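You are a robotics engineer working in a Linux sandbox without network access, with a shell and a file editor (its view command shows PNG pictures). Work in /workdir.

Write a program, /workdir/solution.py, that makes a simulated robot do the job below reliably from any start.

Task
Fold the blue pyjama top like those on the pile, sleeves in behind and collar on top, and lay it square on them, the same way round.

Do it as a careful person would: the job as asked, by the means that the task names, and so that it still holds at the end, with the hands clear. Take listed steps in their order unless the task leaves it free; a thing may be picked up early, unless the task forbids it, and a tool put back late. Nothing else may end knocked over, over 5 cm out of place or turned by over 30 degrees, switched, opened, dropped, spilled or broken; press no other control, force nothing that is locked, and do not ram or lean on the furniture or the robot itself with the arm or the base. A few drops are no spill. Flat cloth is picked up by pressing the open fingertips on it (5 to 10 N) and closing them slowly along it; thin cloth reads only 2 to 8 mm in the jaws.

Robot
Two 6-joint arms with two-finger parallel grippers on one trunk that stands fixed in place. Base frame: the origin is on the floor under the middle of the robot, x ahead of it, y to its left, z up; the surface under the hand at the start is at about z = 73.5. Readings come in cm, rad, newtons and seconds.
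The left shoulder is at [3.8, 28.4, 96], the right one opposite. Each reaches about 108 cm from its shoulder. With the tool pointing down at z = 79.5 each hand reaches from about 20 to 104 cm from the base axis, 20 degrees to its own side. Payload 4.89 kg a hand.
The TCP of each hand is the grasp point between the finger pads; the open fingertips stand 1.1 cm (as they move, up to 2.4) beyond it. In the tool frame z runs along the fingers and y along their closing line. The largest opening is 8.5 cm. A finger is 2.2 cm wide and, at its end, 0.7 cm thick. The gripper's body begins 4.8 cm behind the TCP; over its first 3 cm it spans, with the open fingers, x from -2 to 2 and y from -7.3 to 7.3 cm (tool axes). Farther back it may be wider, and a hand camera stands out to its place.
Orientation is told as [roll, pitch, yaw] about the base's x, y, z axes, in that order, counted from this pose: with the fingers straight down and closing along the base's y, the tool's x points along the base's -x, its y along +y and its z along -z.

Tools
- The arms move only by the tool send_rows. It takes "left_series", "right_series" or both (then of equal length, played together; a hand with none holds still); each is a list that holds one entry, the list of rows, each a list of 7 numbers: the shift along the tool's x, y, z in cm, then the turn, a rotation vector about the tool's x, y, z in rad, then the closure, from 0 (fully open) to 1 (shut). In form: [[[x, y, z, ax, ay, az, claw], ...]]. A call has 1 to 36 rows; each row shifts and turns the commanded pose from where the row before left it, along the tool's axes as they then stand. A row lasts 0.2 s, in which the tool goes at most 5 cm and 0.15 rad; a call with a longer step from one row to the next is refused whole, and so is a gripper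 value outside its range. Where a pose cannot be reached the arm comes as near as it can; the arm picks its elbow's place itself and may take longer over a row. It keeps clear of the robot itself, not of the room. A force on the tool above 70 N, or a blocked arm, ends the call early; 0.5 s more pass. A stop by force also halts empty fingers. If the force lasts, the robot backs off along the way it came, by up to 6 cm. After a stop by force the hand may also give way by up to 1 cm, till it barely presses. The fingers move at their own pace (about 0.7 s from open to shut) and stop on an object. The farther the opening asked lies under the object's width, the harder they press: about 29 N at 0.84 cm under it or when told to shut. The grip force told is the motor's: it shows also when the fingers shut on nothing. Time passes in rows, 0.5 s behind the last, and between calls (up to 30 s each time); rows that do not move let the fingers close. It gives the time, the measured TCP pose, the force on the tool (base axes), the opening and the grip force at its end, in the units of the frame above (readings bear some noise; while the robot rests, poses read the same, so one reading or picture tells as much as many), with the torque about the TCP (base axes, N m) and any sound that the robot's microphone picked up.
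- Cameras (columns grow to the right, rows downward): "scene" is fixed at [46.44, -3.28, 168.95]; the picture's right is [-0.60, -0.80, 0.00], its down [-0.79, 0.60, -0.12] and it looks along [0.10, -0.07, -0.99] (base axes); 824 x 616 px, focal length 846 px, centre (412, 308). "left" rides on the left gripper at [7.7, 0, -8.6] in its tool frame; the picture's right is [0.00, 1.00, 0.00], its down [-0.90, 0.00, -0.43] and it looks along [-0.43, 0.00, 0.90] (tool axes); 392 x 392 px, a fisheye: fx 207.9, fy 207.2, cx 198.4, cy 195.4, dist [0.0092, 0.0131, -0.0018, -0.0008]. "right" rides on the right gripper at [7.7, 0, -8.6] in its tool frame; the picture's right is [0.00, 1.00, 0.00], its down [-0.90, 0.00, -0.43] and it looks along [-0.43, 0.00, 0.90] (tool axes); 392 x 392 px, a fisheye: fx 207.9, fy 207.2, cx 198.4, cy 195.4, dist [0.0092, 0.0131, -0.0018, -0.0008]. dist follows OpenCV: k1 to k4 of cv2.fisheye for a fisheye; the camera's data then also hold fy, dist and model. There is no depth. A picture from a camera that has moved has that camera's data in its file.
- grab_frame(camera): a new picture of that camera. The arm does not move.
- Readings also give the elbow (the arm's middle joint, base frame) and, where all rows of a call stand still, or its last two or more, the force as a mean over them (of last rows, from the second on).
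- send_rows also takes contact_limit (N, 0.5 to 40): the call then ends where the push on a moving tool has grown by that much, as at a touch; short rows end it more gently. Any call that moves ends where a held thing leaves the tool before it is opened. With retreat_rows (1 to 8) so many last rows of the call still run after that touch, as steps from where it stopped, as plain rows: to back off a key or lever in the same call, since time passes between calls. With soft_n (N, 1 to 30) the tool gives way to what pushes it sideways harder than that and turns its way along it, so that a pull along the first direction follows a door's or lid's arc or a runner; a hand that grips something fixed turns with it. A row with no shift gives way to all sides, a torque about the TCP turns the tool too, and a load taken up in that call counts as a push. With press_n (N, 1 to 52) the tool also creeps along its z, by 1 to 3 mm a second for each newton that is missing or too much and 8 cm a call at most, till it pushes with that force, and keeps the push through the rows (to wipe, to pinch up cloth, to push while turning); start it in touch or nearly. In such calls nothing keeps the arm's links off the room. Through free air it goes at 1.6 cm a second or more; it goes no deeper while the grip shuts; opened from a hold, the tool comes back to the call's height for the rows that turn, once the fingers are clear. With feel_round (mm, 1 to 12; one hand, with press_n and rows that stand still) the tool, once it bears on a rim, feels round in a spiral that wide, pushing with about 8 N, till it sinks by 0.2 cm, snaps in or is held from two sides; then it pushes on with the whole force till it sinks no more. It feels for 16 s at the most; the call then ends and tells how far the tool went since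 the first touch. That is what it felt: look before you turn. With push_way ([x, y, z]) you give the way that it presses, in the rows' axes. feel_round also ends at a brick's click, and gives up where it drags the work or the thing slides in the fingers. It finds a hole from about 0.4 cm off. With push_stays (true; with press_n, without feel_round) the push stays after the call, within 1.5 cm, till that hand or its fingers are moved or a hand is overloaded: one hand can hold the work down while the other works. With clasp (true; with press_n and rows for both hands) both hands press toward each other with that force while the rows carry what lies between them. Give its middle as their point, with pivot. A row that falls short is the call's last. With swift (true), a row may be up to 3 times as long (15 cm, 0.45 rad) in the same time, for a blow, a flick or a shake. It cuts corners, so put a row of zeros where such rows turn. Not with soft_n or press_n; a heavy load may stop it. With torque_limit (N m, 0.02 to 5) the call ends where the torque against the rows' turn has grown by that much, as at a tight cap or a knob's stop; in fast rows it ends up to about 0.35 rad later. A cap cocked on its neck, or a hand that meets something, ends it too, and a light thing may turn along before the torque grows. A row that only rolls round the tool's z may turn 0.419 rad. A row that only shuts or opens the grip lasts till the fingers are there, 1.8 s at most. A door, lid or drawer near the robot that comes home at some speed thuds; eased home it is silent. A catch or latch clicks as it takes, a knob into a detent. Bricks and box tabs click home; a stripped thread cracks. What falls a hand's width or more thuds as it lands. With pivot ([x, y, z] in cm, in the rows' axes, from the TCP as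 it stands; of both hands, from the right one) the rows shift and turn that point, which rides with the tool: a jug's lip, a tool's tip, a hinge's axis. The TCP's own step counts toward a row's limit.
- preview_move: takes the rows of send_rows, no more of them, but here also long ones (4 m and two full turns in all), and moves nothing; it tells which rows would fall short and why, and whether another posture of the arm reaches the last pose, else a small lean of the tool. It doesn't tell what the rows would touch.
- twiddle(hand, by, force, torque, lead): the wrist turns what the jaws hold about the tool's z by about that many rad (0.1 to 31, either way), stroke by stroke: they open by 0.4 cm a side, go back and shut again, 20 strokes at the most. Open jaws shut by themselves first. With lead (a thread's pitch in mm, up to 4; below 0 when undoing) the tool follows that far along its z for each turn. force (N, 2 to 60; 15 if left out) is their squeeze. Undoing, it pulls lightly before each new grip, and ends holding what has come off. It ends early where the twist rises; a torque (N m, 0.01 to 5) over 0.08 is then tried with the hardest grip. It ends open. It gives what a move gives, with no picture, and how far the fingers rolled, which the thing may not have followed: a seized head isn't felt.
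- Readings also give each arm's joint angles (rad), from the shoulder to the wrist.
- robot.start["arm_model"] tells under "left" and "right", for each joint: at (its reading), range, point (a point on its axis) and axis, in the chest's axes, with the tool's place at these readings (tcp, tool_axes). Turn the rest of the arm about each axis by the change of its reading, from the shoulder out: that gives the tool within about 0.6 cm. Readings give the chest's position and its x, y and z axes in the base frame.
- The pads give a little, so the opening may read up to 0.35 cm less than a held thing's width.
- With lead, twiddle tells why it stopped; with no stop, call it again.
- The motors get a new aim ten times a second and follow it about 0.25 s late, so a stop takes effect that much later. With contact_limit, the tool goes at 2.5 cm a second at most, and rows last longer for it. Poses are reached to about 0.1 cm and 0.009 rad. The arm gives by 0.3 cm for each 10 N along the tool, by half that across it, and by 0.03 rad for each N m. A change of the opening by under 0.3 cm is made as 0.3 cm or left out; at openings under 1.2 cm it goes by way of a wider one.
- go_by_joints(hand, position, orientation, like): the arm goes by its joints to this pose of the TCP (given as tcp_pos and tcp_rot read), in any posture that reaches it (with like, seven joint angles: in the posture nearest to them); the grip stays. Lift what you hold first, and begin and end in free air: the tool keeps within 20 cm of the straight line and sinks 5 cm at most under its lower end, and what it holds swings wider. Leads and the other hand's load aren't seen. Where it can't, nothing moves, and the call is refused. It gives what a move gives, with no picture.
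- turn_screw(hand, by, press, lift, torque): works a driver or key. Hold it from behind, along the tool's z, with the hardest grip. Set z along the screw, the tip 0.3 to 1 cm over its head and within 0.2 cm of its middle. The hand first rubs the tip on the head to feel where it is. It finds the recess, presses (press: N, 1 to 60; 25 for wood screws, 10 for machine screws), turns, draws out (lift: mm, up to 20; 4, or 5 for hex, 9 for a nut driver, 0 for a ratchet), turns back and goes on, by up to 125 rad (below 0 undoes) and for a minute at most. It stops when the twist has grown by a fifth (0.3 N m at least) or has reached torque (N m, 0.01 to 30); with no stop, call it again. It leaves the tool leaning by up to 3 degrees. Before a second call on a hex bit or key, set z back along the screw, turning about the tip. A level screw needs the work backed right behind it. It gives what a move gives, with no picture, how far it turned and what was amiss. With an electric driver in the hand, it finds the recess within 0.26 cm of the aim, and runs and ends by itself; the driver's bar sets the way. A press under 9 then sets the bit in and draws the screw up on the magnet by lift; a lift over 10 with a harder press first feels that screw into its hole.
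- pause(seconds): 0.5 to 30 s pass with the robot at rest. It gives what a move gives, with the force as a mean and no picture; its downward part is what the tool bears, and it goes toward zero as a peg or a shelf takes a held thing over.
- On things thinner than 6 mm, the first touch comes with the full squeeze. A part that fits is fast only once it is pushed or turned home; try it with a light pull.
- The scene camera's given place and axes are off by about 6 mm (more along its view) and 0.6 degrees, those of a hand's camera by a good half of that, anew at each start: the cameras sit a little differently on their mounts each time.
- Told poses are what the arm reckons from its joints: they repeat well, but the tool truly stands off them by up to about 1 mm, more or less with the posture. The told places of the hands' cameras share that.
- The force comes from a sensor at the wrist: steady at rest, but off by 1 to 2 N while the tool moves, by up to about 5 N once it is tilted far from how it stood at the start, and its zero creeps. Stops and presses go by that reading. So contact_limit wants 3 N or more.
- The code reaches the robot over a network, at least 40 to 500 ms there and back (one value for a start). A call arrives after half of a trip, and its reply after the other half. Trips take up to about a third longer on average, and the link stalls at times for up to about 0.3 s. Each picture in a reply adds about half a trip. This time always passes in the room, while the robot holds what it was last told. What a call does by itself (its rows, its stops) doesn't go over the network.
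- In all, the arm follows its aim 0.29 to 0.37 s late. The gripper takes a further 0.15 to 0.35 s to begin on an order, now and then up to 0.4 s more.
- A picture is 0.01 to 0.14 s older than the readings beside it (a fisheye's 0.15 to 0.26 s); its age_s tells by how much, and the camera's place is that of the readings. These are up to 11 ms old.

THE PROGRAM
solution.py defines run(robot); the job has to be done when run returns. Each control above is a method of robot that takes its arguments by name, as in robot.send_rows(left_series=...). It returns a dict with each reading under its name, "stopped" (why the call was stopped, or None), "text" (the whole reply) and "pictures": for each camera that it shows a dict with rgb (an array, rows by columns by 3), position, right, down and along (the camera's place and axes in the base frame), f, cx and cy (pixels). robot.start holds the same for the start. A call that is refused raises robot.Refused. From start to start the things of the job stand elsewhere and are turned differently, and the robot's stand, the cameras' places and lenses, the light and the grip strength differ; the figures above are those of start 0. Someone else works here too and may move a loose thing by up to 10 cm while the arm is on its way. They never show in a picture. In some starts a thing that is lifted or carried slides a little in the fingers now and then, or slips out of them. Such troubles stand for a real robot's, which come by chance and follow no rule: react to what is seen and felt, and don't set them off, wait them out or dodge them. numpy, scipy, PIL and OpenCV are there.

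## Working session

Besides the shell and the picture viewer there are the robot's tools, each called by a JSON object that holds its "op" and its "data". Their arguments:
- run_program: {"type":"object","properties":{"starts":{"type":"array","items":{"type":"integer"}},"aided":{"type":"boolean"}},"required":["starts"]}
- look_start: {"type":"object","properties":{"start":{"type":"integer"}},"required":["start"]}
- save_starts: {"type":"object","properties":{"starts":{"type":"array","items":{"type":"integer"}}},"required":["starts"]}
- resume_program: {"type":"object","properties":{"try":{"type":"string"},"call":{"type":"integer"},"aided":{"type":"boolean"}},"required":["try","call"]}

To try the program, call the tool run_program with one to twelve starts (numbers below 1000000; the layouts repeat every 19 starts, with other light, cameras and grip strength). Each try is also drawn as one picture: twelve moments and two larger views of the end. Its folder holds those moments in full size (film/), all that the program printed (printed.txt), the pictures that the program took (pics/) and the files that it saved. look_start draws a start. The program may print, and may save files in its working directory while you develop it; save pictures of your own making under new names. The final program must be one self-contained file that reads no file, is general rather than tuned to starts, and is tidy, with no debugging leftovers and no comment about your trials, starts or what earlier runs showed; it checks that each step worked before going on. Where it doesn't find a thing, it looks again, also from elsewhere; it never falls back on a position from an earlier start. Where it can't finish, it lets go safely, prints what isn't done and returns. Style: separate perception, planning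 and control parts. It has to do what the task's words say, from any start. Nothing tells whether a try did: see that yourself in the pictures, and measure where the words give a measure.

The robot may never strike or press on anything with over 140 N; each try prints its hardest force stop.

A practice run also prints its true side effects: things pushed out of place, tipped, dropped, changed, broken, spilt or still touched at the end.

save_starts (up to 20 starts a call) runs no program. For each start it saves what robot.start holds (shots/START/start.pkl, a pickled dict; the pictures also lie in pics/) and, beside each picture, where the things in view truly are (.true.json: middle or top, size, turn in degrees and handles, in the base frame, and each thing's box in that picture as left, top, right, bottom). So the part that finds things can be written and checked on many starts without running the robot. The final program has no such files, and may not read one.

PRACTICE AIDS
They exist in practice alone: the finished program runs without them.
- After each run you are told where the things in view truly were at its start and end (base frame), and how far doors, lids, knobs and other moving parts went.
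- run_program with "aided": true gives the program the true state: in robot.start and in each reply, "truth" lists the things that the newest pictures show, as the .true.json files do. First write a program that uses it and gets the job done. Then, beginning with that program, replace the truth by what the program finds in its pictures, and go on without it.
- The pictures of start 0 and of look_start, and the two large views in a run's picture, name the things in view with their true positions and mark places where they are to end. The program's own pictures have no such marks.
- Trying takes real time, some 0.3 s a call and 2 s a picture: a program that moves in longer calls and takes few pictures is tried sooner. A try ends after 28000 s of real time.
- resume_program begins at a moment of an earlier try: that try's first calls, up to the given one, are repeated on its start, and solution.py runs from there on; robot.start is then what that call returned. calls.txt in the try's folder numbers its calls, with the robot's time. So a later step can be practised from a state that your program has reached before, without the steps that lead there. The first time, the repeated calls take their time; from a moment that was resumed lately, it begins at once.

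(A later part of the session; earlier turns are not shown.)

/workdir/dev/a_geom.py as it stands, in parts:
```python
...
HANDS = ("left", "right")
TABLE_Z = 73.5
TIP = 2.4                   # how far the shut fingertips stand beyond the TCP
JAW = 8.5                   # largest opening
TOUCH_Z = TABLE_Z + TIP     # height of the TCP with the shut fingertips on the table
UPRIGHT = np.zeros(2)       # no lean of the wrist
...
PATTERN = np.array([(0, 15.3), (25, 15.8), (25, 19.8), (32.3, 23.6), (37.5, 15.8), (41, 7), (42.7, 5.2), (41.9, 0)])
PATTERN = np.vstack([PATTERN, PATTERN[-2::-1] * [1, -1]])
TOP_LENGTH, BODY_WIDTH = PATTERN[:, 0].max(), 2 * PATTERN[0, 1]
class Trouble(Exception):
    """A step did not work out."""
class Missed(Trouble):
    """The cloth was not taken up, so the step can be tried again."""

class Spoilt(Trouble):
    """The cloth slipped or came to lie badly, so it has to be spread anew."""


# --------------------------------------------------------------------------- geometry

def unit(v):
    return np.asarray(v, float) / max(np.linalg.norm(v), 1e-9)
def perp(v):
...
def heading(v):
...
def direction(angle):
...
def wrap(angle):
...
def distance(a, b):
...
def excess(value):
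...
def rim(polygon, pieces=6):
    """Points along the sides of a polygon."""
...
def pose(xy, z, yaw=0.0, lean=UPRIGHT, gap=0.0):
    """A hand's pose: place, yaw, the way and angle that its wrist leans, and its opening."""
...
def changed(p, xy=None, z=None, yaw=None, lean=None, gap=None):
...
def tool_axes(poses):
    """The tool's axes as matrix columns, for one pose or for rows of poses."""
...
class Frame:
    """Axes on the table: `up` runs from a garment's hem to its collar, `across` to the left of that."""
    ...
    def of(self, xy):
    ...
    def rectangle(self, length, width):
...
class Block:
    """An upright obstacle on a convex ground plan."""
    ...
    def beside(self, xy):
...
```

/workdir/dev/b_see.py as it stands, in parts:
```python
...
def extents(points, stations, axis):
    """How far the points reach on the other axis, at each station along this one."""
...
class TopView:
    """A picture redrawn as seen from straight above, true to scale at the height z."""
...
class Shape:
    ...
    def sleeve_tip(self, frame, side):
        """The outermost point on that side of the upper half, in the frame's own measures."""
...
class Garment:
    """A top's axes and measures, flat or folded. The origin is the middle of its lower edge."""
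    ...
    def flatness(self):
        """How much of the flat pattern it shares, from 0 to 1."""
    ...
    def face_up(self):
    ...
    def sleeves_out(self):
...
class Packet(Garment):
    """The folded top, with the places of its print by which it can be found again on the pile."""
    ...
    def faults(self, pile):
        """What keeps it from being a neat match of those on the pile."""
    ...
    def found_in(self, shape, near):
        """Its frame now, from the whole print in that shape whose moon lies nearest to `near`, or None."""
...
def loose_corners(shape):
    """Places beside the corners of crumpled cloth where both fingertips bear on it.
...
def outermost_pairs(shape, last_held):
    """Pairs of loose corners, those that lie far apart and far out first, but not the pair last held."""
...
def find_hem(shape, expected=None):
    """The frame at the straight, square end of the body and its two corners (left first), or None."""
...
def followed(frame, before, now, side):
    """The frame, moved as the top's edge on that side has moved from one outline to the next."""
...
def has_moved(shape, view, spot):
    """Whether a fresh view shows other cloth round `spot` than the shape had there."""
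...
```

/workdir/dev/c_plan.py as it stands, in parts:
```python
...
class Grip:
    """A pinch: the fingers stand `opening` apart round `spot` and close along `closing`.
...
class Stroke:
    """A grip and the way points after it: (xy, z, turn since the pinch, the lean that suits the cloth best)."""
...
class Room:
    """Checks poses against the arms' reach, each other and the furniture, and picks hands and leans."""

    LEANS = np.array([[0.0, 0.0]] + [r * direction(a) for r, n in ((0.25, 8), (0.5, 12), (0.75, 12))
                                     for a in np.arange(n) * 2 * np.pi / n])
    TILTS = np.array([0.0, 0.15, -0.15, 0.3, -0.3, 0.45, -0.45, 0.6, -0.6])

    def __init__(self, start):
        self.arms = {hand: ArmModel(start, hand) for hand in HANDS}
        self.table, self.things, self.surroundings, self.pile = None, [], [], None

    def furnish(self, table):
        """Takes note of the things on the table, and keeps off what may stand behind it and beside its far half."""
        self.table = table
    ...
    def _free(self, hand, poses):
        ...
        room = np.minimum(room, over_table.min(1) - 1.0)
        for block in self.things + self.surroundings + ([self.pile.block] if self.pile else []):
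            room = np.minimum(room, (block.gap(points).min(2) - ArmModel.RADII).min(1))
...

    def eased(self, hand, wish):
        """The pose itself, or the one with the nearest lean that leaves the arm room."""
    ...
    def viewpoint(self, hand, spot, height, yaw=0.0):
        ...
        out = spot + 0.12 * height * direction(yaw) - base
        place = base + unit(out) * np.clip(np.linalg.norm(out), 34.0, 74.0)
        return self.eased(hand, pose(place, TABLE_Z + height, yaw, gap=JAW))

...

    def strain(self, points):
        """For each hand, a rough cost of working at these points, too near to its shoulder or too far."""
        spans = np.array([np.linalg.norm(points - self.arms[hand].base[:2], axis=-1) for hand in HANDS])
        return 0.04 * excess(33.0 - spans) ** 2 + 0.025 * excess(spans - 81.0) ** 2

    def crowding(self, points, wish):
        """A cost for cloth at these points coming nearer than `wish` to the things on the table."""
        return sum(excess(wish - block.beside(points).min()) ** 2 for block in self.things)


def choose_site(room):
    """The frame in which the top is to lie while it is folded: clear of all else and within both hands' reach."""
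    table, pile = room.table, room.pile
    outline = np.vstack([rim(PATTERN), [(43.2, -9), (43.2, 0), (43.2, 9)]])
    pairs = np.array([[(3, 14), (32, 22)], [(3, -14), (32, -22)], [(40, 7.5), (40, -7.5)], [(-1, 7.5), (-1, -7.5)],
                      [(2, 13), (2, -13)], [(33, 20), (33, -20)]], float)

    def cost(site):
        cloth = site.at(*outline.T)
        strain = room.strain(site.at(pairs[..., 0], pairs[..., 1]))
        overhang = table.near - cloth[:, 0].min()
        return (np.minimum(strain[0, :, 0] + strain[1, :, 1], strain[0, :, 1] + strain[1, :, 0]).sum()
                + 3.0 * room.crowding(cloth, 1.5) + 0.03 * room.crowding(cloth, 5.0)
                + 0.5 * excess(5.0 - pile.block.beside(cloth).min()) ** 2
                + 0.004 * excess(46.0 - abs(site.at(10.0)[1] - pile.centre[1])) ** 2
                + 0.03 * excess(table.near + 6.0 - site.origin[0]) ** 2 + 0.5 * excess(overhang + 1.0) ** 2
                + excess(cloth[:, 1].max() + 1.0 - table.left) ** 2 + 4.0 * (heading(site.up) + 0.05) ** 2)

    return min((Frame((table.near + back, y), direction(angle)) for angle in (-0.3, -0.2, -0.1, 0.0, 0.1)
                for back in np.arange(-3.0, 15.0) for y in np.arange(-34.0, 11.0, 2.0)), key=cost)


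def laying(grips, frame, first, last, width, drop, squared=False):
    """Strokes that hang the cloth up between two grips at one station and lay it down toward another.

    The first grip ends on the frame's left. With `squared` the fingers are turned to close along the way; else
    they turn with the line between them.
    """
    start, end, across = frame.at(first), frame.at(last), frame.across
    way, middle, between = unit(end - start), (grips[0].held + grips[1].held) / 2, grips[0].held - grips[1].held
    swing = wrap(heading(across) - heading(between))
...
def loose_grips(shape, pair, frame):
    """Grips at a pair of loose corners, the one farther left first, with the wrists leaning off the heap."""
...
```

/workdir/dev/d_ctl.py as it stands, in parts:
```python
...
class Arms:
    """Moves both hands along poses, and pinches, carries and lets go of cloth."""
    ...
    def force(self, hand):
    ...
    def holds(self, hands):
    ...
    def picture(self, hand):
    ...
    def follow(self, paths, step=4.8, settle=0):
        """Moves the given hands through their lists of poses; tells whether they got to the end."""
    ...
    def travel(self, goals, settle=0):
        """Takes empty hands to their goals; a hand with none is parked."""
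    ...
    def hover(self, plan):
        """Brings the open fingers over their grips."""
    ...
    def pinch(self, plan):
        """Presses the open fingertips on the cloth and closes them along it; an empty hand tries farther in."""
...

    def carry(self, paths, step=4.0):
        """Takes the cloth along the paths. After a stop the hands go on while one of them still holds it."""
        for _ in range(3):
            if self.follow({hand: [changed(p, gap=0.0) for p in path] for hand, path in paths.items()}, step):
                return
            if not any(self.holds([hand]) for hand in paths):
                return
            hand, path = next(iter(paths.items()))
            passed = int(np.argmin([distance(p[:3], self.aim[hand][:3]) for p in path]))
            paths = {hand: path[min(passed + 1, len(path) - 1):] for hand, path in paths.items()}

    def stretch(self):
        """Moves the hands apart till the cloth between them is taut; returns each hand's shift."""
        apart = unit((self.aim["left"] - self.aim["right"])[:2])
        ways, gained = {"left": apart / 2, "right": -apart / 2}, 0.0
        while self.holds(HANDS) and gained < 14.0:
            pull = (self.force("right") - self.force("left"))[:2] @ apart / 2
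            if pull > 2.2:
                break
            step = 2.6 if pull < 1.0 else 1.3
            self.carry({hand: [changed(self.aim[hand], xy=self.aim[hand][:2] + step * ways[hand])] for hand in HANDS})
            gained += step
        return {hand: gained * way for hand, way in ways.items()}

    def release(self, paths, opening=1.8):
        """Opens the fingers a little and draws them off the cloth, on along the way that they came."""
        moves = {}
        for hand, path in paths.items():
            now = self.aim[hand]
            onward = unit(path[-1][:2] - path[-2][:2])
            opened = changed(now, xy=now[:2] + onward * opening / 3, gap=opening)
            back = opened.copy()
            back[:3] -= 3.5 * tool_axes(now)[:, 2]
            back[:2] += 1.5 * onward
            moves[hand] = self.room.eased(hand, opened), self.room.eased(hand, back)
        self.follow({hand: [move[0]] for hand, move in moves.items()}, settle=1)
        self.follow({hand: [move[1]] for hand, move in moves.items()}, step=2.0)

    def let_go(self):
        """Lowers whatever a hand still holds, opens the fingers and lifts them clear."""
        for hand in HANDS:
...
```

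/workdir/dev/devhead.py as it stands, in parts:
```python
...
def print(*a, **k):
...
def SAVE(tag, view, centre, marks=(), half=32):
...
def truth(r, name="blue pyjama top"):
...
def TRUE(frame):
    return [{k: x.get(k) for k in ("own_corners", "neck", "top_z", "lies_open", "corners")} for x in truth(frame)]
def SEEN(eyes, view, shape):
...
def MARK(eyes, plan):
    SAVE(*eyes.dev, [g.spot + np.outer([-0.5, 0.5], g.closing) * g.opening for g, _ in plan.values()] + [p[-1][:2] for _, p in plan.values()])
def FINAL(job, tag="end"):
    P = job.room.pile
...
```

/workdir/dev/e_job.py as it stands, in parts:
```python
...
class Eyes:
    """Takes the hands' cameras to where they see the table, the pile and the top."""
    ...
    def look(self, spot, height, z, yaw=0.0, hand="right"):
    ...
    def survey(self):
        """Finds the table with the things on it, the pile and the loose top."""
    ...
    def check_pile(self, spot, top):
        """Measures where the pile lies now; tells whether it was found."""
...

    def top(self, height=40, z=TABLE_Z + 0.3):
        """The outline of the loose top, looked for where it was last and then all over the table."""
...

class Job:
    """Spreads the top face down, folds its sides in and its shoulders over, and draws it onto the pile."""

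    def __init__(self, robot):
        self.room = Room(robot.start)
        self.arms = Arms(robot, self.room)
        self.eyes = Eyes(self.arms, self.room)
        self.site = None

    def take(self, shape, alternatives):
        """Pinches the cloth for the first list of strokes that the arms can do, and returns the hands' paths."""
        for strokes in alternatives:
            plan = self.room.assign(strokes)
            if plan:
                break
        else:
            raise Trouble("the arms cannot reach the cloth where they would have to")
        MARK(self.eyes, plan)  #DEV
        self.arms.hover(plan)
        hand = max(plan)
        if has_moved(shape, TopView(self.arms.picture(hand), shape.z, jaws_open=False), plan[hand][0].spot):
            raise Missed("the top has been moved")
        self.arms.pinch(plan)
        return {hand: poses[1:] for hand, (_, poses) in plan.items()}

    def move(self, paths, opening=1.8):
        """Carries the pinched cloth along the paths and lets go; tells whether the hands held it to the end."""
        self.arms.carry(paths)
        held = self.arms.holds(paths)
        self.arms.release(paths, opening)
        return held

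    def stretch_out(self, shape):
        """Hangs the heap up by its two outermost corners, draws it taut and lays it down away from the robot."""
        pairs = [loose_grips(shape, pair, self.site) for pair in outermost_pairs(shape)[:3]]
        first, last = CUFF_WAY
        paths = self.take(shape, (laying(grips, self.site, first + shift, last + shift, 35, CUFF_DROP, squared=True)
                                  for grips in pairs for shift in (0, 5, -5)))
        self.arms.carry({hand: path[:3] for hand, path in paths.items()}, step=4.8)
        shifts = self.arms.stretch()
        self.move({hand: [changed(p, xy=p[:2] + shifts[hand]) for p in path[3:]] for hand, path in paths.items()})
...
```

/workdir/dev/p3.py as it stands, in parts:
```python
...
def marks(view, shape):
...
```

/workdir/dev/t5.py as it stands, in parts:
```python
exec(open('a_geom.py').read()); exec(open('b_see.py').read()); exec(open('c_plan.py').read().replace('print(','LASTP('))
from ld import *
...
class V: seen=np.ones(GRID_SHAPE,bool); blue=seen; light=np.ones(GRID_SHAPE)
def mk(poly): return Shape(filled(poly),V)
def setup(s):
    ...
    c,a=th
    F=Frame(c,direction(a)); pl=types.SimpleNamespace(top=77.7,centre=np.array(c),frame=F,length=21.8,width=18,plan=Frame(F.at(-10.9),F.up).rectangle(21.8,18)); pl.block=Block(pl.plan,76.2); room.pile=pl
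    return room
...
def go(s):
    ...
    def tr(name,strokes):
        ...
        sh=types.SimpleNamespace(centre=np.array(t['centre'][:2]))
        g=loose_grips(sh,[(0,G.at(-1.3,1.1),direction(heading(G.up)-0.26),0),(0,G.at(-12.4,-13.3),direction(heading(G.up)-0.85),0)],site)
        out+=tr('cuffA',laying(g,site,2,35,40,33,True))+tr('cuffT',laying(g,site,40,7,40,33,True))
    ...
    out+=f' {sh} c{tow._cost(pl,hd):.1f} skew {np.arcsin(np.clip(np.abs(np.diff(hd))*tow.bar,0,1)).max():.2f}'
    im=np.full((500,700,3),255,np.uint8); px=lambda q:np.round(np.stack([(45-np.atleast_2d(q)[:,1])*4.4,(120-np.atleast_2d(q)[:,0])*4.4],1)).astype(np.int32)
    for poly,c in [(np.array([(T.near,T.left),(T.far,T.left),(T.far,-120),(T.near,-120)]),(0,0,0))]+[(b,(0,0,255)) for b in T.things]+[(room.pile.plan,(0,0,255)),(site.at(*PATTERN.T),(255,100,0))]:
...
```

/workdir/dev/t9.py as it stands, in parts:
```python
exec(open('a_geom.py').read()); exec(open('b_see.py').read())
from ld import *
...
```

View /workdir/v/a.jpg

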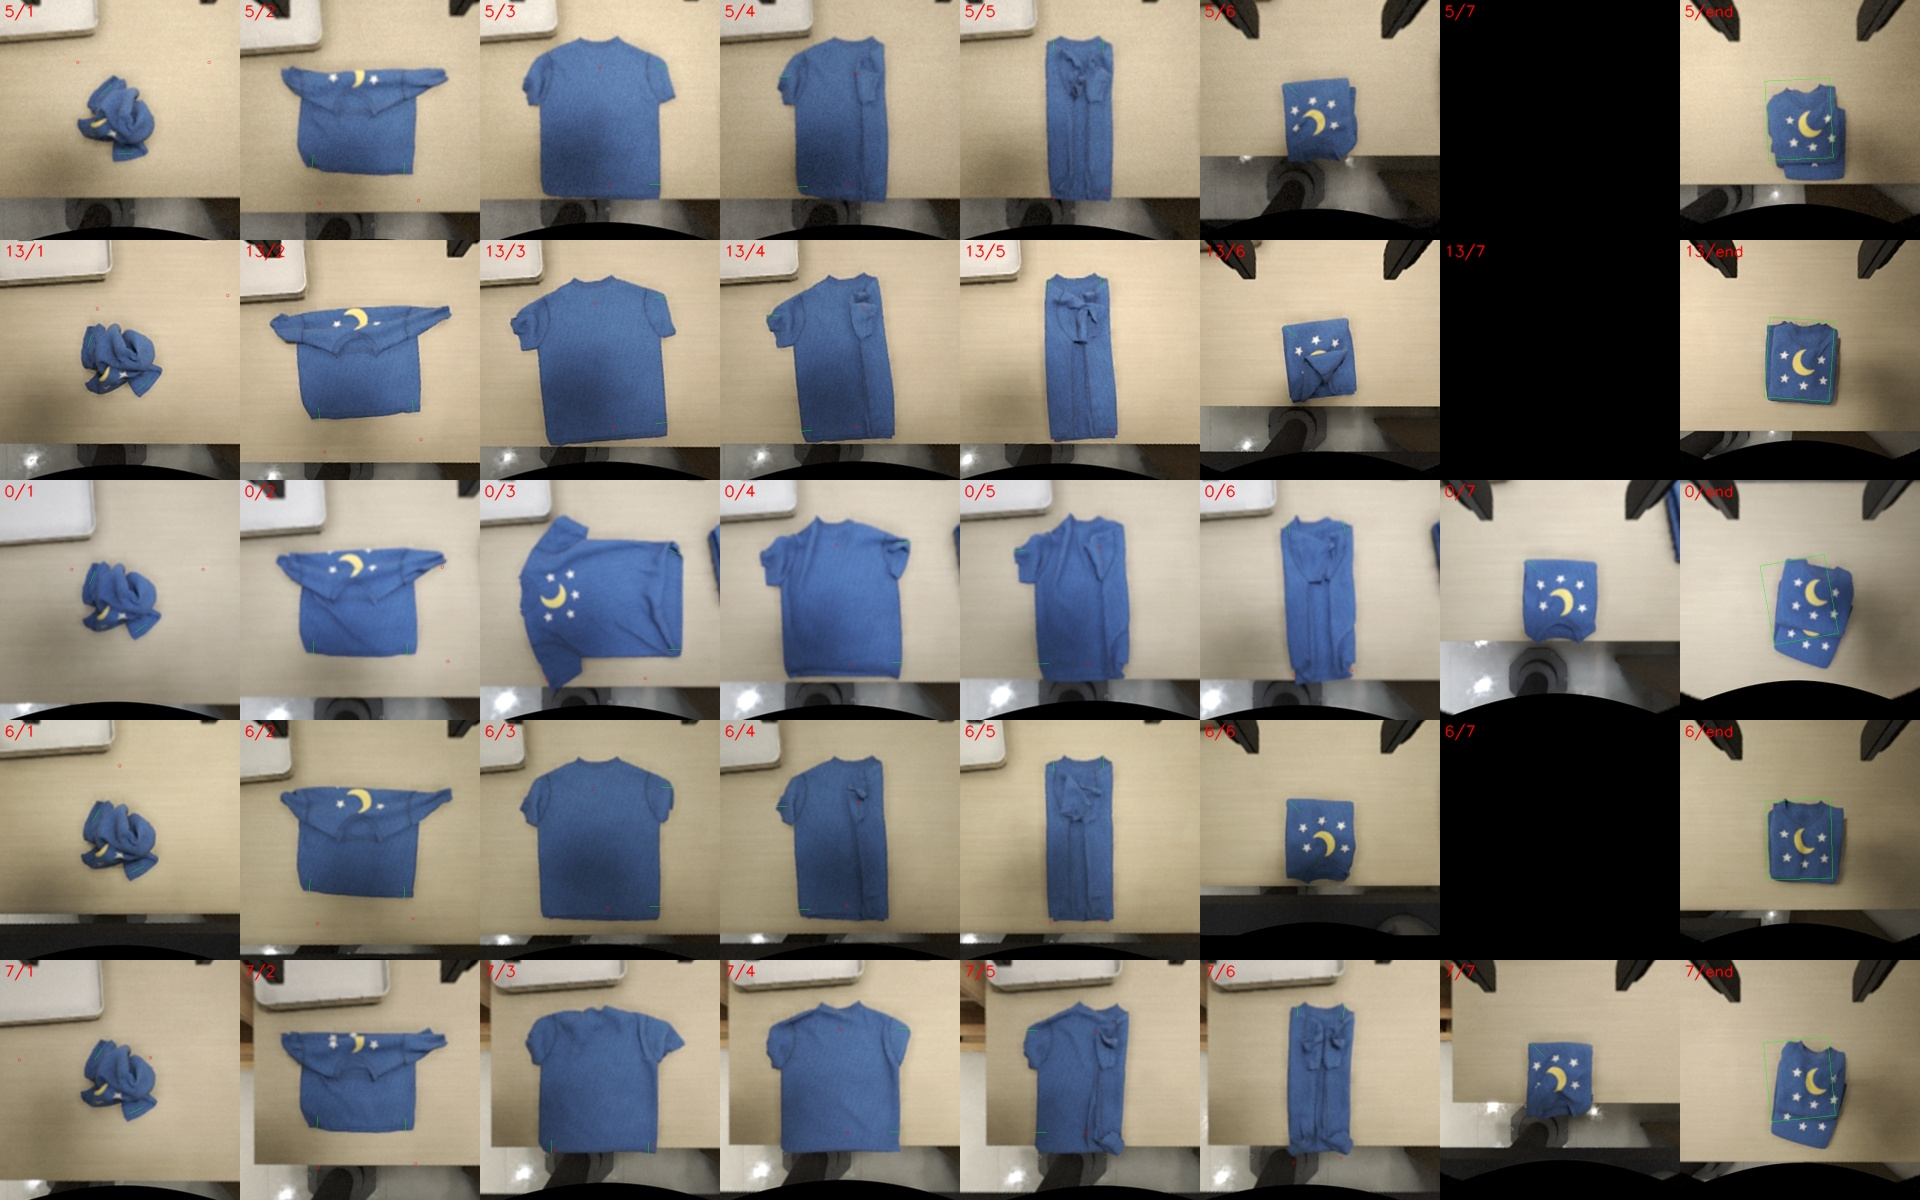

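```bash
cd /workdir/dev; python3 - <<'E'
s=open('c_plan.py').read()
def rep(a,b):
    global s
    assert s.count(a)==1,(s.count(a),a)
    s=s.replace(a,b)
rep('''    TILTS = np.array([0.0, 0.15, -0.15, 0.3, -0.3, 0.45, -0.45, 0.6, -0.6])
''','''    TILTS = np.array([0.0, 0.15, -0.15, 0.3, -0.3, 0.45, -0.45, 0.6, -0.6])
    TRUNK = Block(Frame((-20, 0), (1, 0)).rectangle(37, 42), 80.0)
''')
rep("for block in self.things + self.surroundings + ([self.pile.block] if self.pile else []):",
    "for block in [self.TRUNK] + self.things + self.surroundings + ([self.pile.block] if self.pile else []):")
rep('''    def eased(self, hand, wish):''','''    def fits(self, hand, wish):
        return self._free(hand, wish)[0][0] > 0.5

    def eased(self, hand, wish):''')
rep('''        place = base + unit(out) * np.clip(np.linalg.norm(out), 34.0, 74.0)
        return self.eased(hand, pose(place, TABLE_Z + height, yaw, gap=JAW))''',
'''        lean = min(0.4, excess(np.linalg.norm(out) - 74.0) / 35)
        place = base + unit(out) * np.clip(np.linalg.norm(out), 34.0, 74.0 + 22 * lean)
        return self.eased(hand, pose(place, TABLE_Z + height, yaw, -lean * unit(out), JAW))''')
i=s.index('    def strain(self, points):')
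s=s[:i]+'''    def strain(self, points):
        """For each hand, a rough cost of working at these points, too near to its shoulder or too far."""
        spans = np.array([np.linalg.norm(points - self.arms[hand].base[:2], axis=-1) for hand in HANDS])
        return 0.04 * excess(33.0 - spans) ** 2 + 0.025 * excess(spans - 81.0) ** 2

    def crowding(self, points, wish):
        """A cost for cloth at these points coming nearer than `wish` to the things on the table."""
        return sum(excess(wish - block.beside(points).min()) ** 2 for block in self.things)

    def unfitness(self, frame, pairs):
        """A cost for the top lying flat in this frame, with both hands at work at each pair of its places."""
        cloth = frame.at(*rim(PATTERN).T)
        strain = self.strain(frame.at(*np.moveaxis(np.array(pairs, float), -1, 0)))
        return (np.minimum(strain[0, :, 0] + strain[1, :, 1], strain[0, :, 1] + strain[1, :, 0]).sum()
                + 3.0 * self.crowding(cloth, 0.3) + 0.03 * self.crowding(cloth, 5.0)
                + 0.5 * excess(5.0 - self.pile.block.beside(cloth).min()) ** 2
                + excess(max(self.table.near + 0.5, 23.0) - cloth[:, 0].min()) ** 2
                + excess(cloth[:, 1].max() + 1.0 - self.table.left) ** 2)


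def choose_site(room):
    """The frame in which the top is to lie while it is folded: clear of all else and within both hands' reach."""
    pairs = [[(3, 14), (32, 22)], [(3, -14), (32, -22)], [(40, 7.5), (40, -7.5)], [(1, 7.5), (1, -7.5)],
             [(2, 13), (2, -13)], [(33, 20), (33, -20)]]

    def cost(site):
        return (room.unfitness(site, pairs) + 0.004 * excess(46.0 - abs(site.at(10.0)[1] - room.pile.centre[1])) ** 2
                + 0.03 * excess(room.table.near + 6.0 - site.origin[0]) ** 2 + 4.0 * (heading(site.up) + 0.05) ** 2)

    return min((Frame((room.table.near + back, y), direction(angle)) for angle in (-0.3, -0.2, -0.1, 0.0, 0.1)
                for back in np.arange(-3.0, 15.0) for y in np.arange(-34.0, 11.0, 2.0)), key=cost)


def stages(room, site, up):
    """Frames to lay a top in whose collar points along `up`: the site, or a stage on the turn toward it."""
    turn = wrap(heading(site.up) - heading(up))
    if abs(turn) < 1.7:
        yield site
    middles = [site.at(22.0) + (x, y) for x in (-4, 0, 4) for y in range(-12, 25, 4)]
    for part in (1.55, 1.2) if abs(turn) > 1.7 else (abs(turn) / 2,):
        ups = [direction(heading(up) + way * part) for way in (1, -1) if way * turn > 0 or abs(turn) > 2.8]
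        frames = [Frame(middle - 22.0 * way, way) for middle in middles for way in ups]
        yield min(frames, key=lambda frame: room.unfitness(frame, [[(2, 13), (2, -13)], [(44, 13), (44, -13)]]))


def laying(grips, frame, first, last, drop, widths, squared=False):
    """Strokes that hang the cloth up between two grips at one station and lay it down toward another.

    The first grip ends on the frame's left; `widths` are the hands' distances as it hangs and as it is laid. With
    `squared` the fingers are turned to close along the way; else they turn with the line between them.
    """
    start, end, across = frame.at(first), frame.at(last), frame.across
    way, middle, between = unit(end - start), (grips[0].held + grips[1].held) / 2, grips[0].held - grips[1].held
    swing = wrap(heading(across) - heading(between))
    strokes = []
    for grip, side in zip(grips, (1, -1)):
        hung, out = np.outer(widths, side * across / 2)
        half = side * direction(heading(between) + swing / 2) * (np.linalg.norm(between) + widths[0]) / 4
        turn = wrap(2 * (heading(way) - heading(grip.closing))) / 2 if squared else swing
        lean = way * (0.0 if squared else 0.3)
        strokes.append(Stroke(grip, [
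            (grip.held + 0.15 * (start - middle), TOUCH_Z + 8, 0.0, grip.lean),
            ((middle + start) / 2 + half, TOUCH_Z + 0.7 * drop, turn / 2, UPRIGHT),
            (start - 2 * way + hung, TOUCH_Z + drop + 3, turn, UPRIGHT),
            (start + 3 * way + out, TOUCH_Z + drop - 3, turn, UPRIGHT),
            ((start + end) / 2 + out, TOUCH_Z + 0.42 * drop, turn, 0.6 * lean),
            (end - 5 * way + out, TOUCH_Z + 2.8, turn, lean),
            (end + out, TOUCH_Z + 0.8, turn, lean)]))
    return strokes


def loose_grip(shape, corner):
    """A grip at a loose corner, with the wrist leaning off the heap."""
    _, spot, closing, _ = corner
    return Grip(spot, closing, opening=3.6, lean=0.25 * perp(closing) * np.sign(perp(closing) @ (spot - shape.centre)))


def edge_grip(edge, inward, inset, height=0.0):
    """A grip whose outer finger comes in from beyond the edge, so that the edge lies between the pads."""
    return Grip(edge + inset * inward, inward, sweep=1.6, lean=-0.09 * inward, height=height)


def heap_stretch(shape, pair, site, shift):
    """Strokes that hang a heap up by a pair of its corners and lay it down away from the robot."""
    grips = sorted((loose_grip(shape, corner) for corner in pair), key=lambda grip: -grip.spot @ site.across)
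    apart = distance(grips[0].held, grips[1].held)
    return laying(grips, site, 2 + shift, 35 + shift, 33, (np.clip(apart, 20.0, 36.0), 41.0), squared=True)


def hem_lift(hem, turn_over, frame):
    """Strokes that hang the top up by the corners of its hem and lay it down in the frame, shoulders first."""
    axes, left, right = hem
    grips = [Grip(corner + 0.9 * axes.up - side * 1.7 * axes.across, axes.up) for corner, side in ((left, 1), (right, -1))]
    return laying(grips[::-1] if turn_over else grips, frame, 42, 1.9, 40, (26.5, 26.5))


def shoulder_lift(top):
    """Strokes that lift the shoulders, so that the sleeves fall free, and lay them down again."""
    frame = top.frame
    grips = [edge_grip(top.shape.edge(frame.at(20.0, side * 11.5), frame.up), -frame.up, 0.9) for side in (1, -1)]
    station = np.mean([frame.of(grip.held)[0] for grip in grips])
    return laying(grips, frame, station - 17, station, 20, (23.4, 23.4))


def fetch(grip, site):
    """A stroke that lifts the top clear of what it lies on and lays it down across the site."""
    start, end = site.at(20.0, -14.0), site.at(20.0, 18.0)
    return Stroke(grip, [(grip.held, TOUCH_Z + 15, 0.0, UPRIGHT), (0.7 * grip.held + 0.3 * start, TOUCH_Z + 42, 0.0, UPRIGHT),
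                         (start, TOUCH_Z + 40, 0.0, UPRIGHT), (end, TOUCH_Z + 2, 0.0, UPRIGHT)])


def arc(start, end, heights, lean, arch, count, drift=UPRIGHT):
    """Way points of a fold: over an arch, as high as that share of its half span, while the wrist leans ahead."""
    rise = max(arch * distance(start, end) / 2, 2.5)
    return [((start + end) / 2 + (start - end) / 2 * np.cos(np.pi * u) + drift * min(1.0, 2 * u),
             TOUCH_Z + np.interp(u, (0, 1), heights) + rise * np.sin(np.pi * u), 0.0, unit(end - start) * lean * u)
            for u in np.arange(1, count + 1) / count]


def side_fold(shape, frame, side, width, stations):
    """Strokes that turn one side in, at these stations, so that it ends half of `width` from the middle line."""
    bulges = (0.5, 0.1) if side > 0 else (-0.3, -0.5)   # how far the fold ends beyond its line, at hem and sleeve
    strokes = []
    for station in stations:
        grip = edge_grip(shape.edge(frame.at(station), side * frame.across), -side * frame.across, 0.9)
        along, across = frame.of(grip.held)
        line = width / 2 - np.interp(along, (3, 32), bulges)
        strokes.append(Stroke(grip, arc(grip.held, frame.at(along, side * 2 * line - across), (0.3, 0.9), 0.6, 0.8, 4)))
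    return strokes


def collar_fold(strip, length, nearest):
    """Strokes that bring the shoulders over the hem and leave a packet of that length.

    The lifted shoulders first draw the strip on till its hem lies at x = `nearest` or beyond.
    """
    frame, strokes = strip.frame, []
    drawn = excess(nearest - 1.2 - frame.at(strip.length - TOP_LENGTH)[0])
    for side in (1, -1):
        edge = strip.shape.edge(frame.at(strip.length / 2, side * (strip.width / 2 - 1.8)), frame.up)
        grip = edge_grip(edge, -frame.up, INSET, height=0.2)
        along, across = frame.of(grip.held)
        start, end = frame.at(np.array([along, 2 * (strip.length - length) - along - 2.6]) + drawn, across)
        lift = [(place, TOUCH_Z + 9, 0.0, UPRIGHT) for place in (grip.held, start)]
        strokes.append(Stroke(grip, lift + arc(start, end, (0.5, 1.8), 0.7, 0.6, 6, 0.4 * side * frame.across)[1:]))
    return strokes


class Tow:
    """Ways to draw a folded top by one corner from one frame into another.

    It follows the hand like a trailer whose axle lies a little behind its middle. `corner` is given by its end
    (0 at the fold, 1 at the collar) and its side.
    """

    def __init__(self, room, packet, frame, goal, corner=(0, -1)):
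        self.room, self.packet, self.frame, self.goal = room, packet, frame, goal
        self.corner = np.array([(1.6, packet.length - 6.0)[corner[0]], corner[1] * (packet.width / 2 - 2.0)])
        self.lever = self.corner - (packet.length / 2 - 0.3, 0.0)
        self.bar = np.linalg.norm(self.lever) + 70.0 / np.linalg.norm(self.lever)

    def _outward(self, frame):
        return unit(frame.at(*self.lever) - frame.origin)

    def _grip(self, height):
        return Grip(self.frame.at(*self.corner), -self._outward(self.frame), opening=4.5, height=height + 0.3)

    def _track(self, lead_in, lead_out, straight):
        """The hand's places and the packet's headings while the axle runs along a Bezier curve and a line."""
        first, last = self._outward(self.frame), self._outward(self.goal)
        start, end = self.frame.at(*self.corner), self.goal.at(*(self.corner + TOW_SHORT))
        knots = np.array([start, start + lead_in * first, end - (straight + lead_out) * last, end - straight * last])
        knots -= self.bar * np.array([first, first, last, last])
        u = np.linspace(0, 1, 41)[:, None]
        axle = np.hstack([(1 - u) ** 3, 3 * u * (1 - u) ** 2, 3 * u ** 2 * (1 - u), u ** 3]) @ knots
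        run = np.hstack([(1 - u) ** 2, 2 * u * (1 - u), u ** 2]) @ np.diff(knots, axis=0)
        headings = np.unwrap(np.arctan2(run[:, 1], run[:, 0]))
        places = np.vstack([axle + self.bar * direction(headings).T, end])
        run_up = np.r_[0, np.cumsum(np.linalg.norm(np.diff(places, axis=0), axis=1))]
        even = np.linspace(0, run_up[-1], int(run_up[-1]) + 2)
        return (np.column_stack([np.interp(even, run_up, column) for column in places.T]),
                np.interp(even, run_up, np.r_[headings, headings[-1]]))

    def _cost(self, places, headings):
        """Sharp turns buckle the packet; it should run straight as it climbs the pile, and touch nothing else."""
        room, packet = self.room, self.packet
        outline = rim(Frame((0, 0), (1, 0)).rectangle(packet.length, packet.width), 3) - self.corner
        up = direction(headings - heading(self.lever)).T[:, None]
        cloth = places[:, None] + outline[:, :1] * up + outline[:, 1:] * up[..., ::-1] * (-1, 1)
        skew = np.arcsin(np.clip(np.abs(np.diff(headings)) * self.bar, 0, 1))
        early = room.pile.block.beside(cloth[:-38].reshape(-1, 2)).min(initial=9.0)
        return (2.0 * (excess(skew - 0.75) ** 2).sum() + 0.05 * (skew ** 2).sum() + 0.3 * (skew[-25:] ** 2).sum()
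                + 0.3 * room.strain(places).sum(1).min() + room.crowding(cloth, 1.5) + 0.3 * excess(1.5 - early) ** 2
                + excess(cloth[..., 0].max() + 3.0 - room.table.far) ** 2 + 0.01 * len(places))

    def climbs(self):
        """The best few strokes from the table onto the pile, with the corner held high so as not to push the pile."""
        leads = (6, 11, 17, 24, 32, 42)
        tracks = [self._track(*shape) for shape in itertools.product(leads, leads, (3, 8, 14, 21))]
        pile = self.room.pile
        for places, headings in sorted(tracks, key=lambda track: self._cost(*track))[:6]:
            print("TOW cost %.2f n %d" % (self._cost(places, headings), len(places)))  #DEV
            heights = np.interp(pile.block.beside(places), (4, 12), (pile.top + TIP + 10.5, TOUCH_Z + 1.5))
            heights = np.minimum(heights, pile.top + TIP + 1.2 + 0.62 * np.arange(len(places))[::-1])
            picks = np.linspace(0, len(places) - 1, len(places) // 6 + 2).astype(int)[1:]
            yield Stroke(self._grip(0.0), [(places[i], heights[i], headings[i] - headings[0], 0.6 * direction(headings[i]))
                                           for i in picks])

    def nudge(self):
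        """The short straight pull on the pile that leaves the least miss, as (that miss, stroke)."""
        grip, options = self._grip(self.room.pile.top - TABLE_Z), []
        for skew, length in itertools.product(np.linspace(-1.4, 1.4, 15), np.arange(1.0, 25.0, 0.5)):
            turn = skew - 2 * np.arctan(np.tan(skew / 2) * np.exp(-length / self.bar))
            way, up = direction(heading(self._outward(self.frame)) + skew), direction(heading(self.frame.up) + turn)
            end = grip.held + length * way
            options.append((self.packet.miss(Frame(Frame(end, up).at(*-self.corner), up), self.goal), turn, end))
        miss, turn, end = min(options, key=lambda option: option[0])
        z = TOUCH_Z + grip.height + 1.0
        return miss, Stroke(grip, [(0.8 * grip.held + 0.2 * end, z + 0.5, 0.0, UPRIGHT), (end, z, turn, UPRIGHT)])


INSET, TOW_SHORT = 1.7, (0.4, 0.9)
'''
open('c_plan.py','w').write(s)

s=open('d_ctl.py').read()
i=s.index('    def carry(self'); j=s.index('    def let_go(self')
s=s[:i]+'''    def carry(self, paths, step=4.0):
        """Takes the cloth along the paths, from their second poses on; tells whether all hands still hold it.

        If one hand loses the cloth early, the other takes it back; if late, the other goes on.
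        """
        lead = max(paths)
        ahead = list(range(1, len(paths[lead])))
        for _ in range(4):
            if self.follow({hand: [changed(path[i], gap=0.0) for i in ahead] for hand, path in paths.items()}, step):
                break
            if not any(self.holds([hand]) for hand in paths):
                break
            nearest = min(ahead, key=lambda i: distance(paths[lead][i][:3], self.aim[lead][:3]))
            if not self.holds(paths) and 0 < nearest < 0.4 * len(paths[lead]):
                ahead = list(range(nearest - 1, -1, -1))
            else:
                ahead = ahead[ahead.index(nearest) + 1:] or ahead[-1:]
        return self.holds(paths)

    def stretch(self):
        """Moves the hands apart till the cloth between them is taut; returns how far apart they then are."""
        apart = unit((self.aim["left"] - self.aim["right"])[:2])
        ways = {"left": apart / 2, "right": -apart / 2}
        for _ in range(14):
            width = distance(self.aim["left"][:2], self.aim["right"][:2])
            pull = (self.force("right") - self.force("left"))[:2] @ apart / 2
            if pull > 2.2 or width > 46.0 or not self.holds(HANDS):
                break
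            step = 3.6 if pull < 0.9 and width < 34.0 else 2.6 if pull < 1.0 else 1.3
            self.follow({hand: [self.room.eased(hand, changed(p, xy=p[:2] + step * ways[hand]))]
                         for hand, p in self.aim.items()})
        return distance(self.aim["left"][:2], self.aim["right"][:2])

    def release(self, paths, opening=1.8):
        """Opens the fingers a little and draws them off the cloth, on along the way that they came."""
        opened, clear = {}, {}
        for hand, path in paths.items():
            now, onward = self.aim[hand], unit(path[-1][:2] - path[-2][:2])
            opened[hand] = changed(now, xy=now[:2] + onward * opening / 3, gap=opening)
            clear[hand] = changed(opened[hand], xy=opened[hand][:2] + onward)
            clear[hand][:3] -= 3.5 * tool_axes(now)[:, 2]
            if not self.room.fits(hand, clear[hand]):
                opened[hand], clear[hand] = changed(now, gap=opening), changed(now, z=now[2] + 3.5, gap=opening)
        self.follow({hand: [p] for hand, p in opened.items()}, settle=1)
        self.follow({hand: [p] for hand, p in clear.items()}, step=2.0)

'''+s[j:]
open('d_ctl.py','w').write(s)

s=open('e_job.py').read()
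rep('''    def top(self, height=40''','''    def pile_top(self):
        """The outline of the pile together with what lies on it."""
        pile = self.room.pile
        view = self.look(pile.centre, 34, pile.top + 1.5)
        shapes = [shape for shape in view.shapes() if pile.block.beside(shape.points).min() < 0]
        if not shapes:
            raise Trouble("the pile is not to be seen")
        SEEN(self, view, shapes[0])  #DEV
        return shapes[0]

    def top(self, height=40''')
i=s.index('class Job:')
s=s[:i]+'''class Job:
    """Spreads the top face down, folds its sides in and its shoulders over, and draws it onto the pile."""

    def __init__(self, robot):
        self.room = Room(robot.start)
        self.arms = Arms(robot, self.room)
        self.eyes = Eyes(self.arms, self.room)
        self.site, self.last_held = None, []

    def take(self, shape, alternatives):
        """Pinches the cloth for the first list of strokes that the arms can do, and returns the hands' paths."""
        plan = next(filter(None, map(self.room.assign, alternatives)), None)
        if plan is None:
            raise OutOfReach("the arms cannot reach the cloth where they would have to")
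        MARK(self.eyes, plan)  #DEV
        self.arms.hover(plan)
        hand = max(plan)
        if has_moved(shape, TopView(self.arms.picture(hand), shape.z, jaws_open=False), plan[hand][0].spot):
            raise Missed("the top has been moved")
        self.arms.pinch(plan)
        return {hand: poses for hand, (_, poses) in plan.items()}

    def move(self, shape, alternatives, opening=1.8):
        """Takes the cloth, carries it and lets go. A miss shows in the next look, so it is only reported."""
        try:
            paths = self.take(shape, alternatives)
        except Missed as reason:
            print("Trying again: %s." % reason)
            return False
        held = self.arms.carry(paths)
        self.arms.release(paths, opening)
        return held

    def fetch(self, shape):
        """Brings the top to the site with one hand."""
        corners = sorted(loose_corners(shape), key=lambda corner: -corner[3])
        self.move(shape, ([fetch(loose_grip(shape, corner), self.site)] for corner in corners))
        self.eyes.where = self.site.at(20.0)

    def stretch_out(self, shape):
        """Hangs the heap up by its two outermost corners, draws it taut and lays it down away from the robot."""
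        pairs = outermost_pairs(shape, self.last_held)[:3]
        paths = self.take(shape, (heap_stretch(shape, pair, self.site, shift) for pair in pairs for shift in (0, 5, -5)))
        self.arms.carry({hand: path[:4] for hand, path in paths.items()}, step=4.8)
        between = paths["left"][4][:2] - paths["right"][4][:2]
        wider = unit(between) * (self.arms.stretch() - np.linalg.norm(between)) / 2
        paths = {hand: [self.room.eased(hand, changed(p, xy=p[:2] + side * wider)) for p in paths[hand][3:]]
                 for hand, side in zip(HANDS, (1, -1))}
        self.arms.carry(paths)
        self.arms.release(paths)
        self.last_held, self.eyes.where = [path[-1][:2] for path in paths.values()], self.site.at(20.0)

    def lay_by_hem(self, top, hem):
        """Lifts the top by its hem and lays it down with its face below."""
        frames = stages(self.room, self.site, -hem[0].up if top.face_up() else hem[0].up)
        self.move(top.shape, (hem_lift(hem, top.face_up(), frame) for frame in frames))
        self.eyes.where = self.site.at(21.0)

    def lies_flat(self, top):
        hanging = excess(self.room.table.near + 1.0 - top.frame.origin[0]) * 3
        print("FLAT", top.frame.origin, "%.2f" % heading(top.frame.up), "L %.1f w %.1f flat %.3f marks %d" % (top.length, top.width, top.flatness(), len(top.shape.marks)), top.shape.sleeve_tip(top.frame, 1), top.shape.sleeve_tip(top.frame, -1))  #DEV
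        return (not top.shape.marks and top.flatness() > 0.85 and top.length > TOP_LENGTH - 1.8 - hanging
                and top.frame.up @ self.site.up > 0.97 and distance(top.frame.origin, self.site.origin) < 6)

    def spread(self):
        """Lays the top flat and face down in the site, and returns its measures."""
        expected, hem_lifts, shoulder_lifts = None, 0, 0
        for _ in range(16):
            shape = self.eyes.top()
            hem = find_hem(shape, expected)
            top = hem and Garment(shape, hem[0].up, 22.0)
            try:
                if top and self.lies_flat(top):
                    if top.sleeves_out() or shoulder_lifts >= SHOULDER_LIFTS:
                        return top
                    shoulder_lifts += 1
                    self.move(shape, [shoulder_lift(top)])
                elif top and hem_lifts < 3:
                    hem_lifts += 1
                    self.lay_by_hem(top, hem)
                else:
                    hem_lifts = 0
                    self.stretch_out(shape)
                expected = self.site.up
            except OutOfReach:
                self.fetch(shape)
            except Missed as reason:
                print("Trying again: %s." % reason)
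        raise Trouble("the top could not be spread flat")

    def fold_side(self, frame, shape, side):
        """Turns one side with its sleeve in, and returns the top's frame and outline after that."""
        width = self.room.pile.width
        for _ in range(4):
            hem_station = max(3.0, self.room.table.near + 3.5 - frame.origin[0])
            stations = [station for station in (hem_station, shape.sleeve_tip(frame, side)[0] + 0.3)
                        if side * frame.of(shape.edge(frame.at(station), side * frame.across))[1] > width / 2 + 3.0]
            if not stations:
                return frame, shape
            self.move(shape, [side_fold(shape, frame, side, width, stations)])
            before, shape = shape, self.eyes.top()
            frame = followed(frame, before, shape, -side)
            print("SIDE", side, extents(frame.of(shape.points), np.arange(3, 40, 4), 0)[:, (side + 1) // 2])  #DEV
        raise Spoilt("a side does not stay folded in")

    def fold_over(self, frame, shape):
        """Brings the shoulders over the hem, and returns the packet."""
        for _ in range(3):
            strip = Garment(shape, frame.up, 34.0)
            print("STRIP", strip.frame.origin, "%.2f L %.1f w %.1f" % (heading(strip.frame.up), strip.length, strip.width))  #DEV
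            self.move(shape, [collar_fold(strip, self.room.pile.length + 0.5, max(self.room.table.near + 4.5, 28.0))])
            self.eyes.where = strip.frame.at(12.0)
            shape = self.eyes.top(30, TABLE_Z + 1.5)
            if np.ptp(frame.of(shape.points)[:, 0]) < 0.85 * TOP_LENGTH:
                packet = Packet(shape, -frame.up)
                print("PACKET", packet.frame.origin, "%.2f L %.1f w %.1f" % (heading(packet.frame.up), packet.length, packet.width), "marks", packet.marks.mean(0), packet.faults(self.room.pile))  #DEV
                return packet
            shape = self.eyes.top()
        raise Spoilt("the shoulders do not stay folded over")

    def fold(self):
        top = self.spread()
        frame, shape = top.frame, top.shape
        for side in (-1, 1):
            frame, shape = self.fold_side(frame, shape, side)
        return self.fold_over(frame, shape)

    def stack(self, packet):
        """Draws the packet onto the pile and sets it square."""
        self.eyes.check_pile(self.room.pile.centre, self.room.pile.top)
        pile = self.room.pile
        goal = Frame(pile.frame.at(-packet.length / 2), pile.frame.up)
        self.move(packet.shape, ([stroke] for stroke in Tow(self.room, packet, packet.frame, goal).climbs()), 2.4)
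        for _ in range(NUDGES + 1):
            shape = self.eyes.pile_top()
            frame = packet.found_in(shape, goal.at(*packet.marks[0]))
            STACKED(self, packet, frame, goal, shape)  #DEV
            if frame is None or packet.miss(frame, goal) < NUDGE_FROM or _ == NUDGES:
                break
            nudges = sorted((Tow(self.room, packet, frame, goal, corner).nudge()
                             for corner in itertools.product((0, 1), (1, -1))), key=lambda nudge: nudge[0])
            print("NUDGE", [(round(n[0], 1), frame.of(n[1].grip.held), goal.of(n[1].way[-1][0]) - goal.of(n[1].grip.held)) for n in nudges])  #DEV
            self.move(shape, ([stroke] for _, stroke in nudges[:1]), 2.4)

    def run(self):
        self.eyes.survey()
        self.site = choose_site(self.room)
        T = self.room.table; print("SITE", self.site.origin, heading(self.site.up), "table", np.array([T.near, T.far, T.left]), [(t.min(0), t.max(0)) for t in T.things])  #DEV
        self.stack(self.fold())
        self.arms.travel({})


def run(robot):
    job = Job(robot)
    try:
        job.run()
    except (Trouble, robot.Refused) as reason:
        print("Not done: %s." % reason)
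        job.arms.let_go()


SHOULDER_LIFTS, NUDGES, NUDGE_FROM = 1, 2, 1.3
'''
open('e_job.py','w').write(s)

s=open('a_geom.py').read()
rep('''class Spoilt(Trouble):
    """The cloth slipped or came to lie badly, so it has to be spread anew."""
''','''class Spoilt(Trouble):
    """The cloth slipped or came to lie badly, so it has to be spread anew."""


class OutOfReach(Spoilt):
    """The cloth lies where the arms cannot do the next step."""
''')
open('a_geom.py','w').write(s)

s=open('devhead.py').read()
i=s.index('def FINAL(')
s=s[:i]+'''def STACKED(job, packet, frame, goal, shape):
    P = job.room.pile; loc = P.frame.of(shape.points)
    SAVE(*job.eyes.dev, [P.plan] + ([frame.rectangle(packet.length, packet.width)] if frame else []))
    import shutil; shutil.copy("o_%s.png" % job.eyes.dev[0], "o_end.png")
    print("STACK union", loc.min(0), loc.max(0), frame and ("miss %.1f" % packet.miss(frame, goal), goal.of(frame.at(packet.length / 2)) - (packet.length / 2, 0), "turn %.1f" % np.degrees(wrap(heading(frame.up) - heading(goal.up)))))
    items = truth(job.arms.last_frame, "folded pyjama top"); me = truth(job.arms.last_frame)
    if items and me:
        it = max(items, key=lambda x: x["centre"][2]); F = Frame(it["centre"], direction(np.radians(it["yaw"] + 90)))
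        if F.up @ P.frame.up < 0: F = Frame(F.origin, -F.up)
        me = me[0]
        print("TRUE pile", [(P.frame.of(np.array(x["centre"])), x["yaw"]) for x in items], "corners", *F.of(np.array(me["corners"])), "neck", F.of(np.array(me["neck"])), me["neck"][2], "own", *F.of(np.array(me["own_corners"])), "top", me["top_z"])
'''
s=s.replace('''    return [{k: x.get(k) for k in ("own_corners", "neck", "top_z", "lies_open", "corners")} for x in truth(frame)]''','''    return [(x["own_corners"], x["neck"], x["top_z"]) for x in truth(frame)]''')
open('devhead.py','w').write(s)
E
echo > tail.py; ./mk.sh a_geom.py devhead.py b_see.py c_plan.py d_ctl.py e_job.py tail.py; cat ld.py fake.py; grep -v "^  mv" ../runs/014_start18/log.txt | cut -c1-300
```

```text
built
import json,glob,cv2,numpy as np
def load(f):
    d=json.load(open(f[:-4]+'.json')); d['rgb']=cv2.imread(f)[...,::-1].copy(); return d
def survey(s):
    d=glob.glob(f'/workdir/runs/01[23]_start{s}')[0]
    fs=[f for f in sorted(glob.glob(d+'/pics/*.png')) if not f.split('/')[-1].startswith('000')]
    return dict(zip(['L','R','S','H','P0','P1','P2','H2'],map(load,fs)))
"""Kinematic stand-in for the robot: checks rows and replays a drawn top view."""
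import pickle, numpy as np
from scipy.spatial.transform import Rotation
class Fake:
    class Refused(Exception): pass
    def __init__(s, start):
        s.start=pickle.load(open(f'/workdir/shots/{start}/start.pkl','rb')); s.r=dict(s.start); s.t=0
        s.P={h:np.array(s.r[h+'_tcp_pos']) for h in('left','right')}
        s.R={h:Rotation.from_euler('xyz',s.r[h+'_tcp_rot']).as_matrix()@np.diag([-1.,1,-1]) for h in s.P}
    def send_rows(s, **k):
        for h in s.P:
            for row in k.get(h+'_series',[[]])[0]:
                assert np.linalg.norm(row[:3])<=5 and np.linalg.norm(row[3:6])<=0.15 and 0<=row[6]<=1,row
                s.P[h]=s.P[h]+s.R[h]@row[:3]; s.R[h]=s.R[h]@Rotation.from_rotvec(row[3:6]).as_matrix(); s.r[h+'_finger_gap']=round(max(0.4,8.5*(1-row[6])),2)
            s.r[h+'_tcp_pos']=list(s.P[h]); s.r[h+'_tcp_rot']=list(Rotation.from_matrix(s.R[h]@np.diag([-1.,1,-1])).as_euler('xyz'))
        n=max(len(k.get(h+'_series',[[]])[0]) for h in s.P); assert 0<n<=36
        s.t+=0.2*n+0.7; s.r['time']=s.t
        return dict(s.r)
    def grab_frame(s, camera): return dict(s.r)
Not done: the pile and the loose top were not both found.
```

```bash
cd /workdir/dev; python3 - <<'E'
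s=open('t5.py').read()
def rep(a,b):
    global s
    assert s.count(a)==1,(s.count(a),a)
    s=s.replace(a,b)
rep("length=21.8,width=18,plan=Frame(F.at(-10.9),F.up).rectangle(21.8,18))","length=22.7,width=18.7,plan=Frame(F.at(-11.35),F.up).rectangle(22.7,18.7))")
i=s.index("        g=loose_grips("); j=s.index("    im=np.full")
s=s[:i]+'''        pair=[(0,G.at(-1.3,1.1),direction(heading(G.up)-0.26),0),(0,G.at(-12.4,-13.3),direction(heading(G.up)-0.85),0)]
        out+=tr('cuff',heap_stretch(sh,pair,site,0))
    hem=(site,site.at(10,15.3),site.at(10,-15.3))
    out+=tr('hem',hem_lift(hem,False,site))
    flat=mk(site.at(*PATTERN.T))
    out+=tr('sh',shoulder_lift(Garment(flat,site.up,22)))
    for sd in(-1,1): out+=tr('side',side_fold(flat,site,sd,18.7,(3,32.5)))
    strip=Garment(mk(site.at(*np.clip(PATTERN,(-99,-9.2),(99,9.2)).T)),site.up,34)
    nearest=max(T.near+4.5,28)
    out+=tr('collar',collar_fold(strip,23.2,nearest))
    pk=Packet(mk(Frame(site.at(19.5+max(1.2,nearest-site.origin[0])),-site.up).rectangle(23.2,18.7)),-site.up)
    tow=Tow(room,pk,pk.frame,Frame(room.pile.frame.at(-11.6),room.pile.frame.up)); t0=time.time()
    stroke=next(tow.climbs()); out+=tr('tow',[stroke])+f' {time.time()-t0:.1f}s'
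    leads=(6,11,17,24,32,42); sh=min(itertools.product(leads,leads,(3,8,14,21)),key=lambda k:tow._cost(*tow._track(*k))); pl,hd=tow._track(*sh)
    sk=np.arcsin(np.clip(np.abs(np.diff(hd))*tow.bar,0,1))
    out+=f' {sh} c{tow._cost(pl,hd):.1f} skew {sk.max():.2f} end {sk[-25:].mean():.2f}'
'''+s[j:]
open('t5.py','w').write(s)
E
time python3 t5.py
```

```text
multiprocessing.pool.RemoteTraceback: 
"""
Traceback (most recent call last):
  File "/workdir/dev/t5.py", line 33, in go
    flat=mk(site.at(*PATTERN.T))
  File "/workdir/dev/t5.py", line 10, in mk
    def mk(poly): return Shape(filled(poly),V)
                         ~~~~~^^^^^^^^^^^^^^^^
  File "<string>", line 96, in __init__
AttributeError: type object 'V' has no attribute 'z'
"""

The above exception was the direct cause of the following exception:

Traceback (most recent call last):
  File "/workdir/dev/t5.py", line 54, in <module>
    r=Pool(8).map(go,range(19))
AttributeError: type object 'V' has no attribute 'z'

real	0m38.337s
user	1m10.693s
sys	0m2.695s
```

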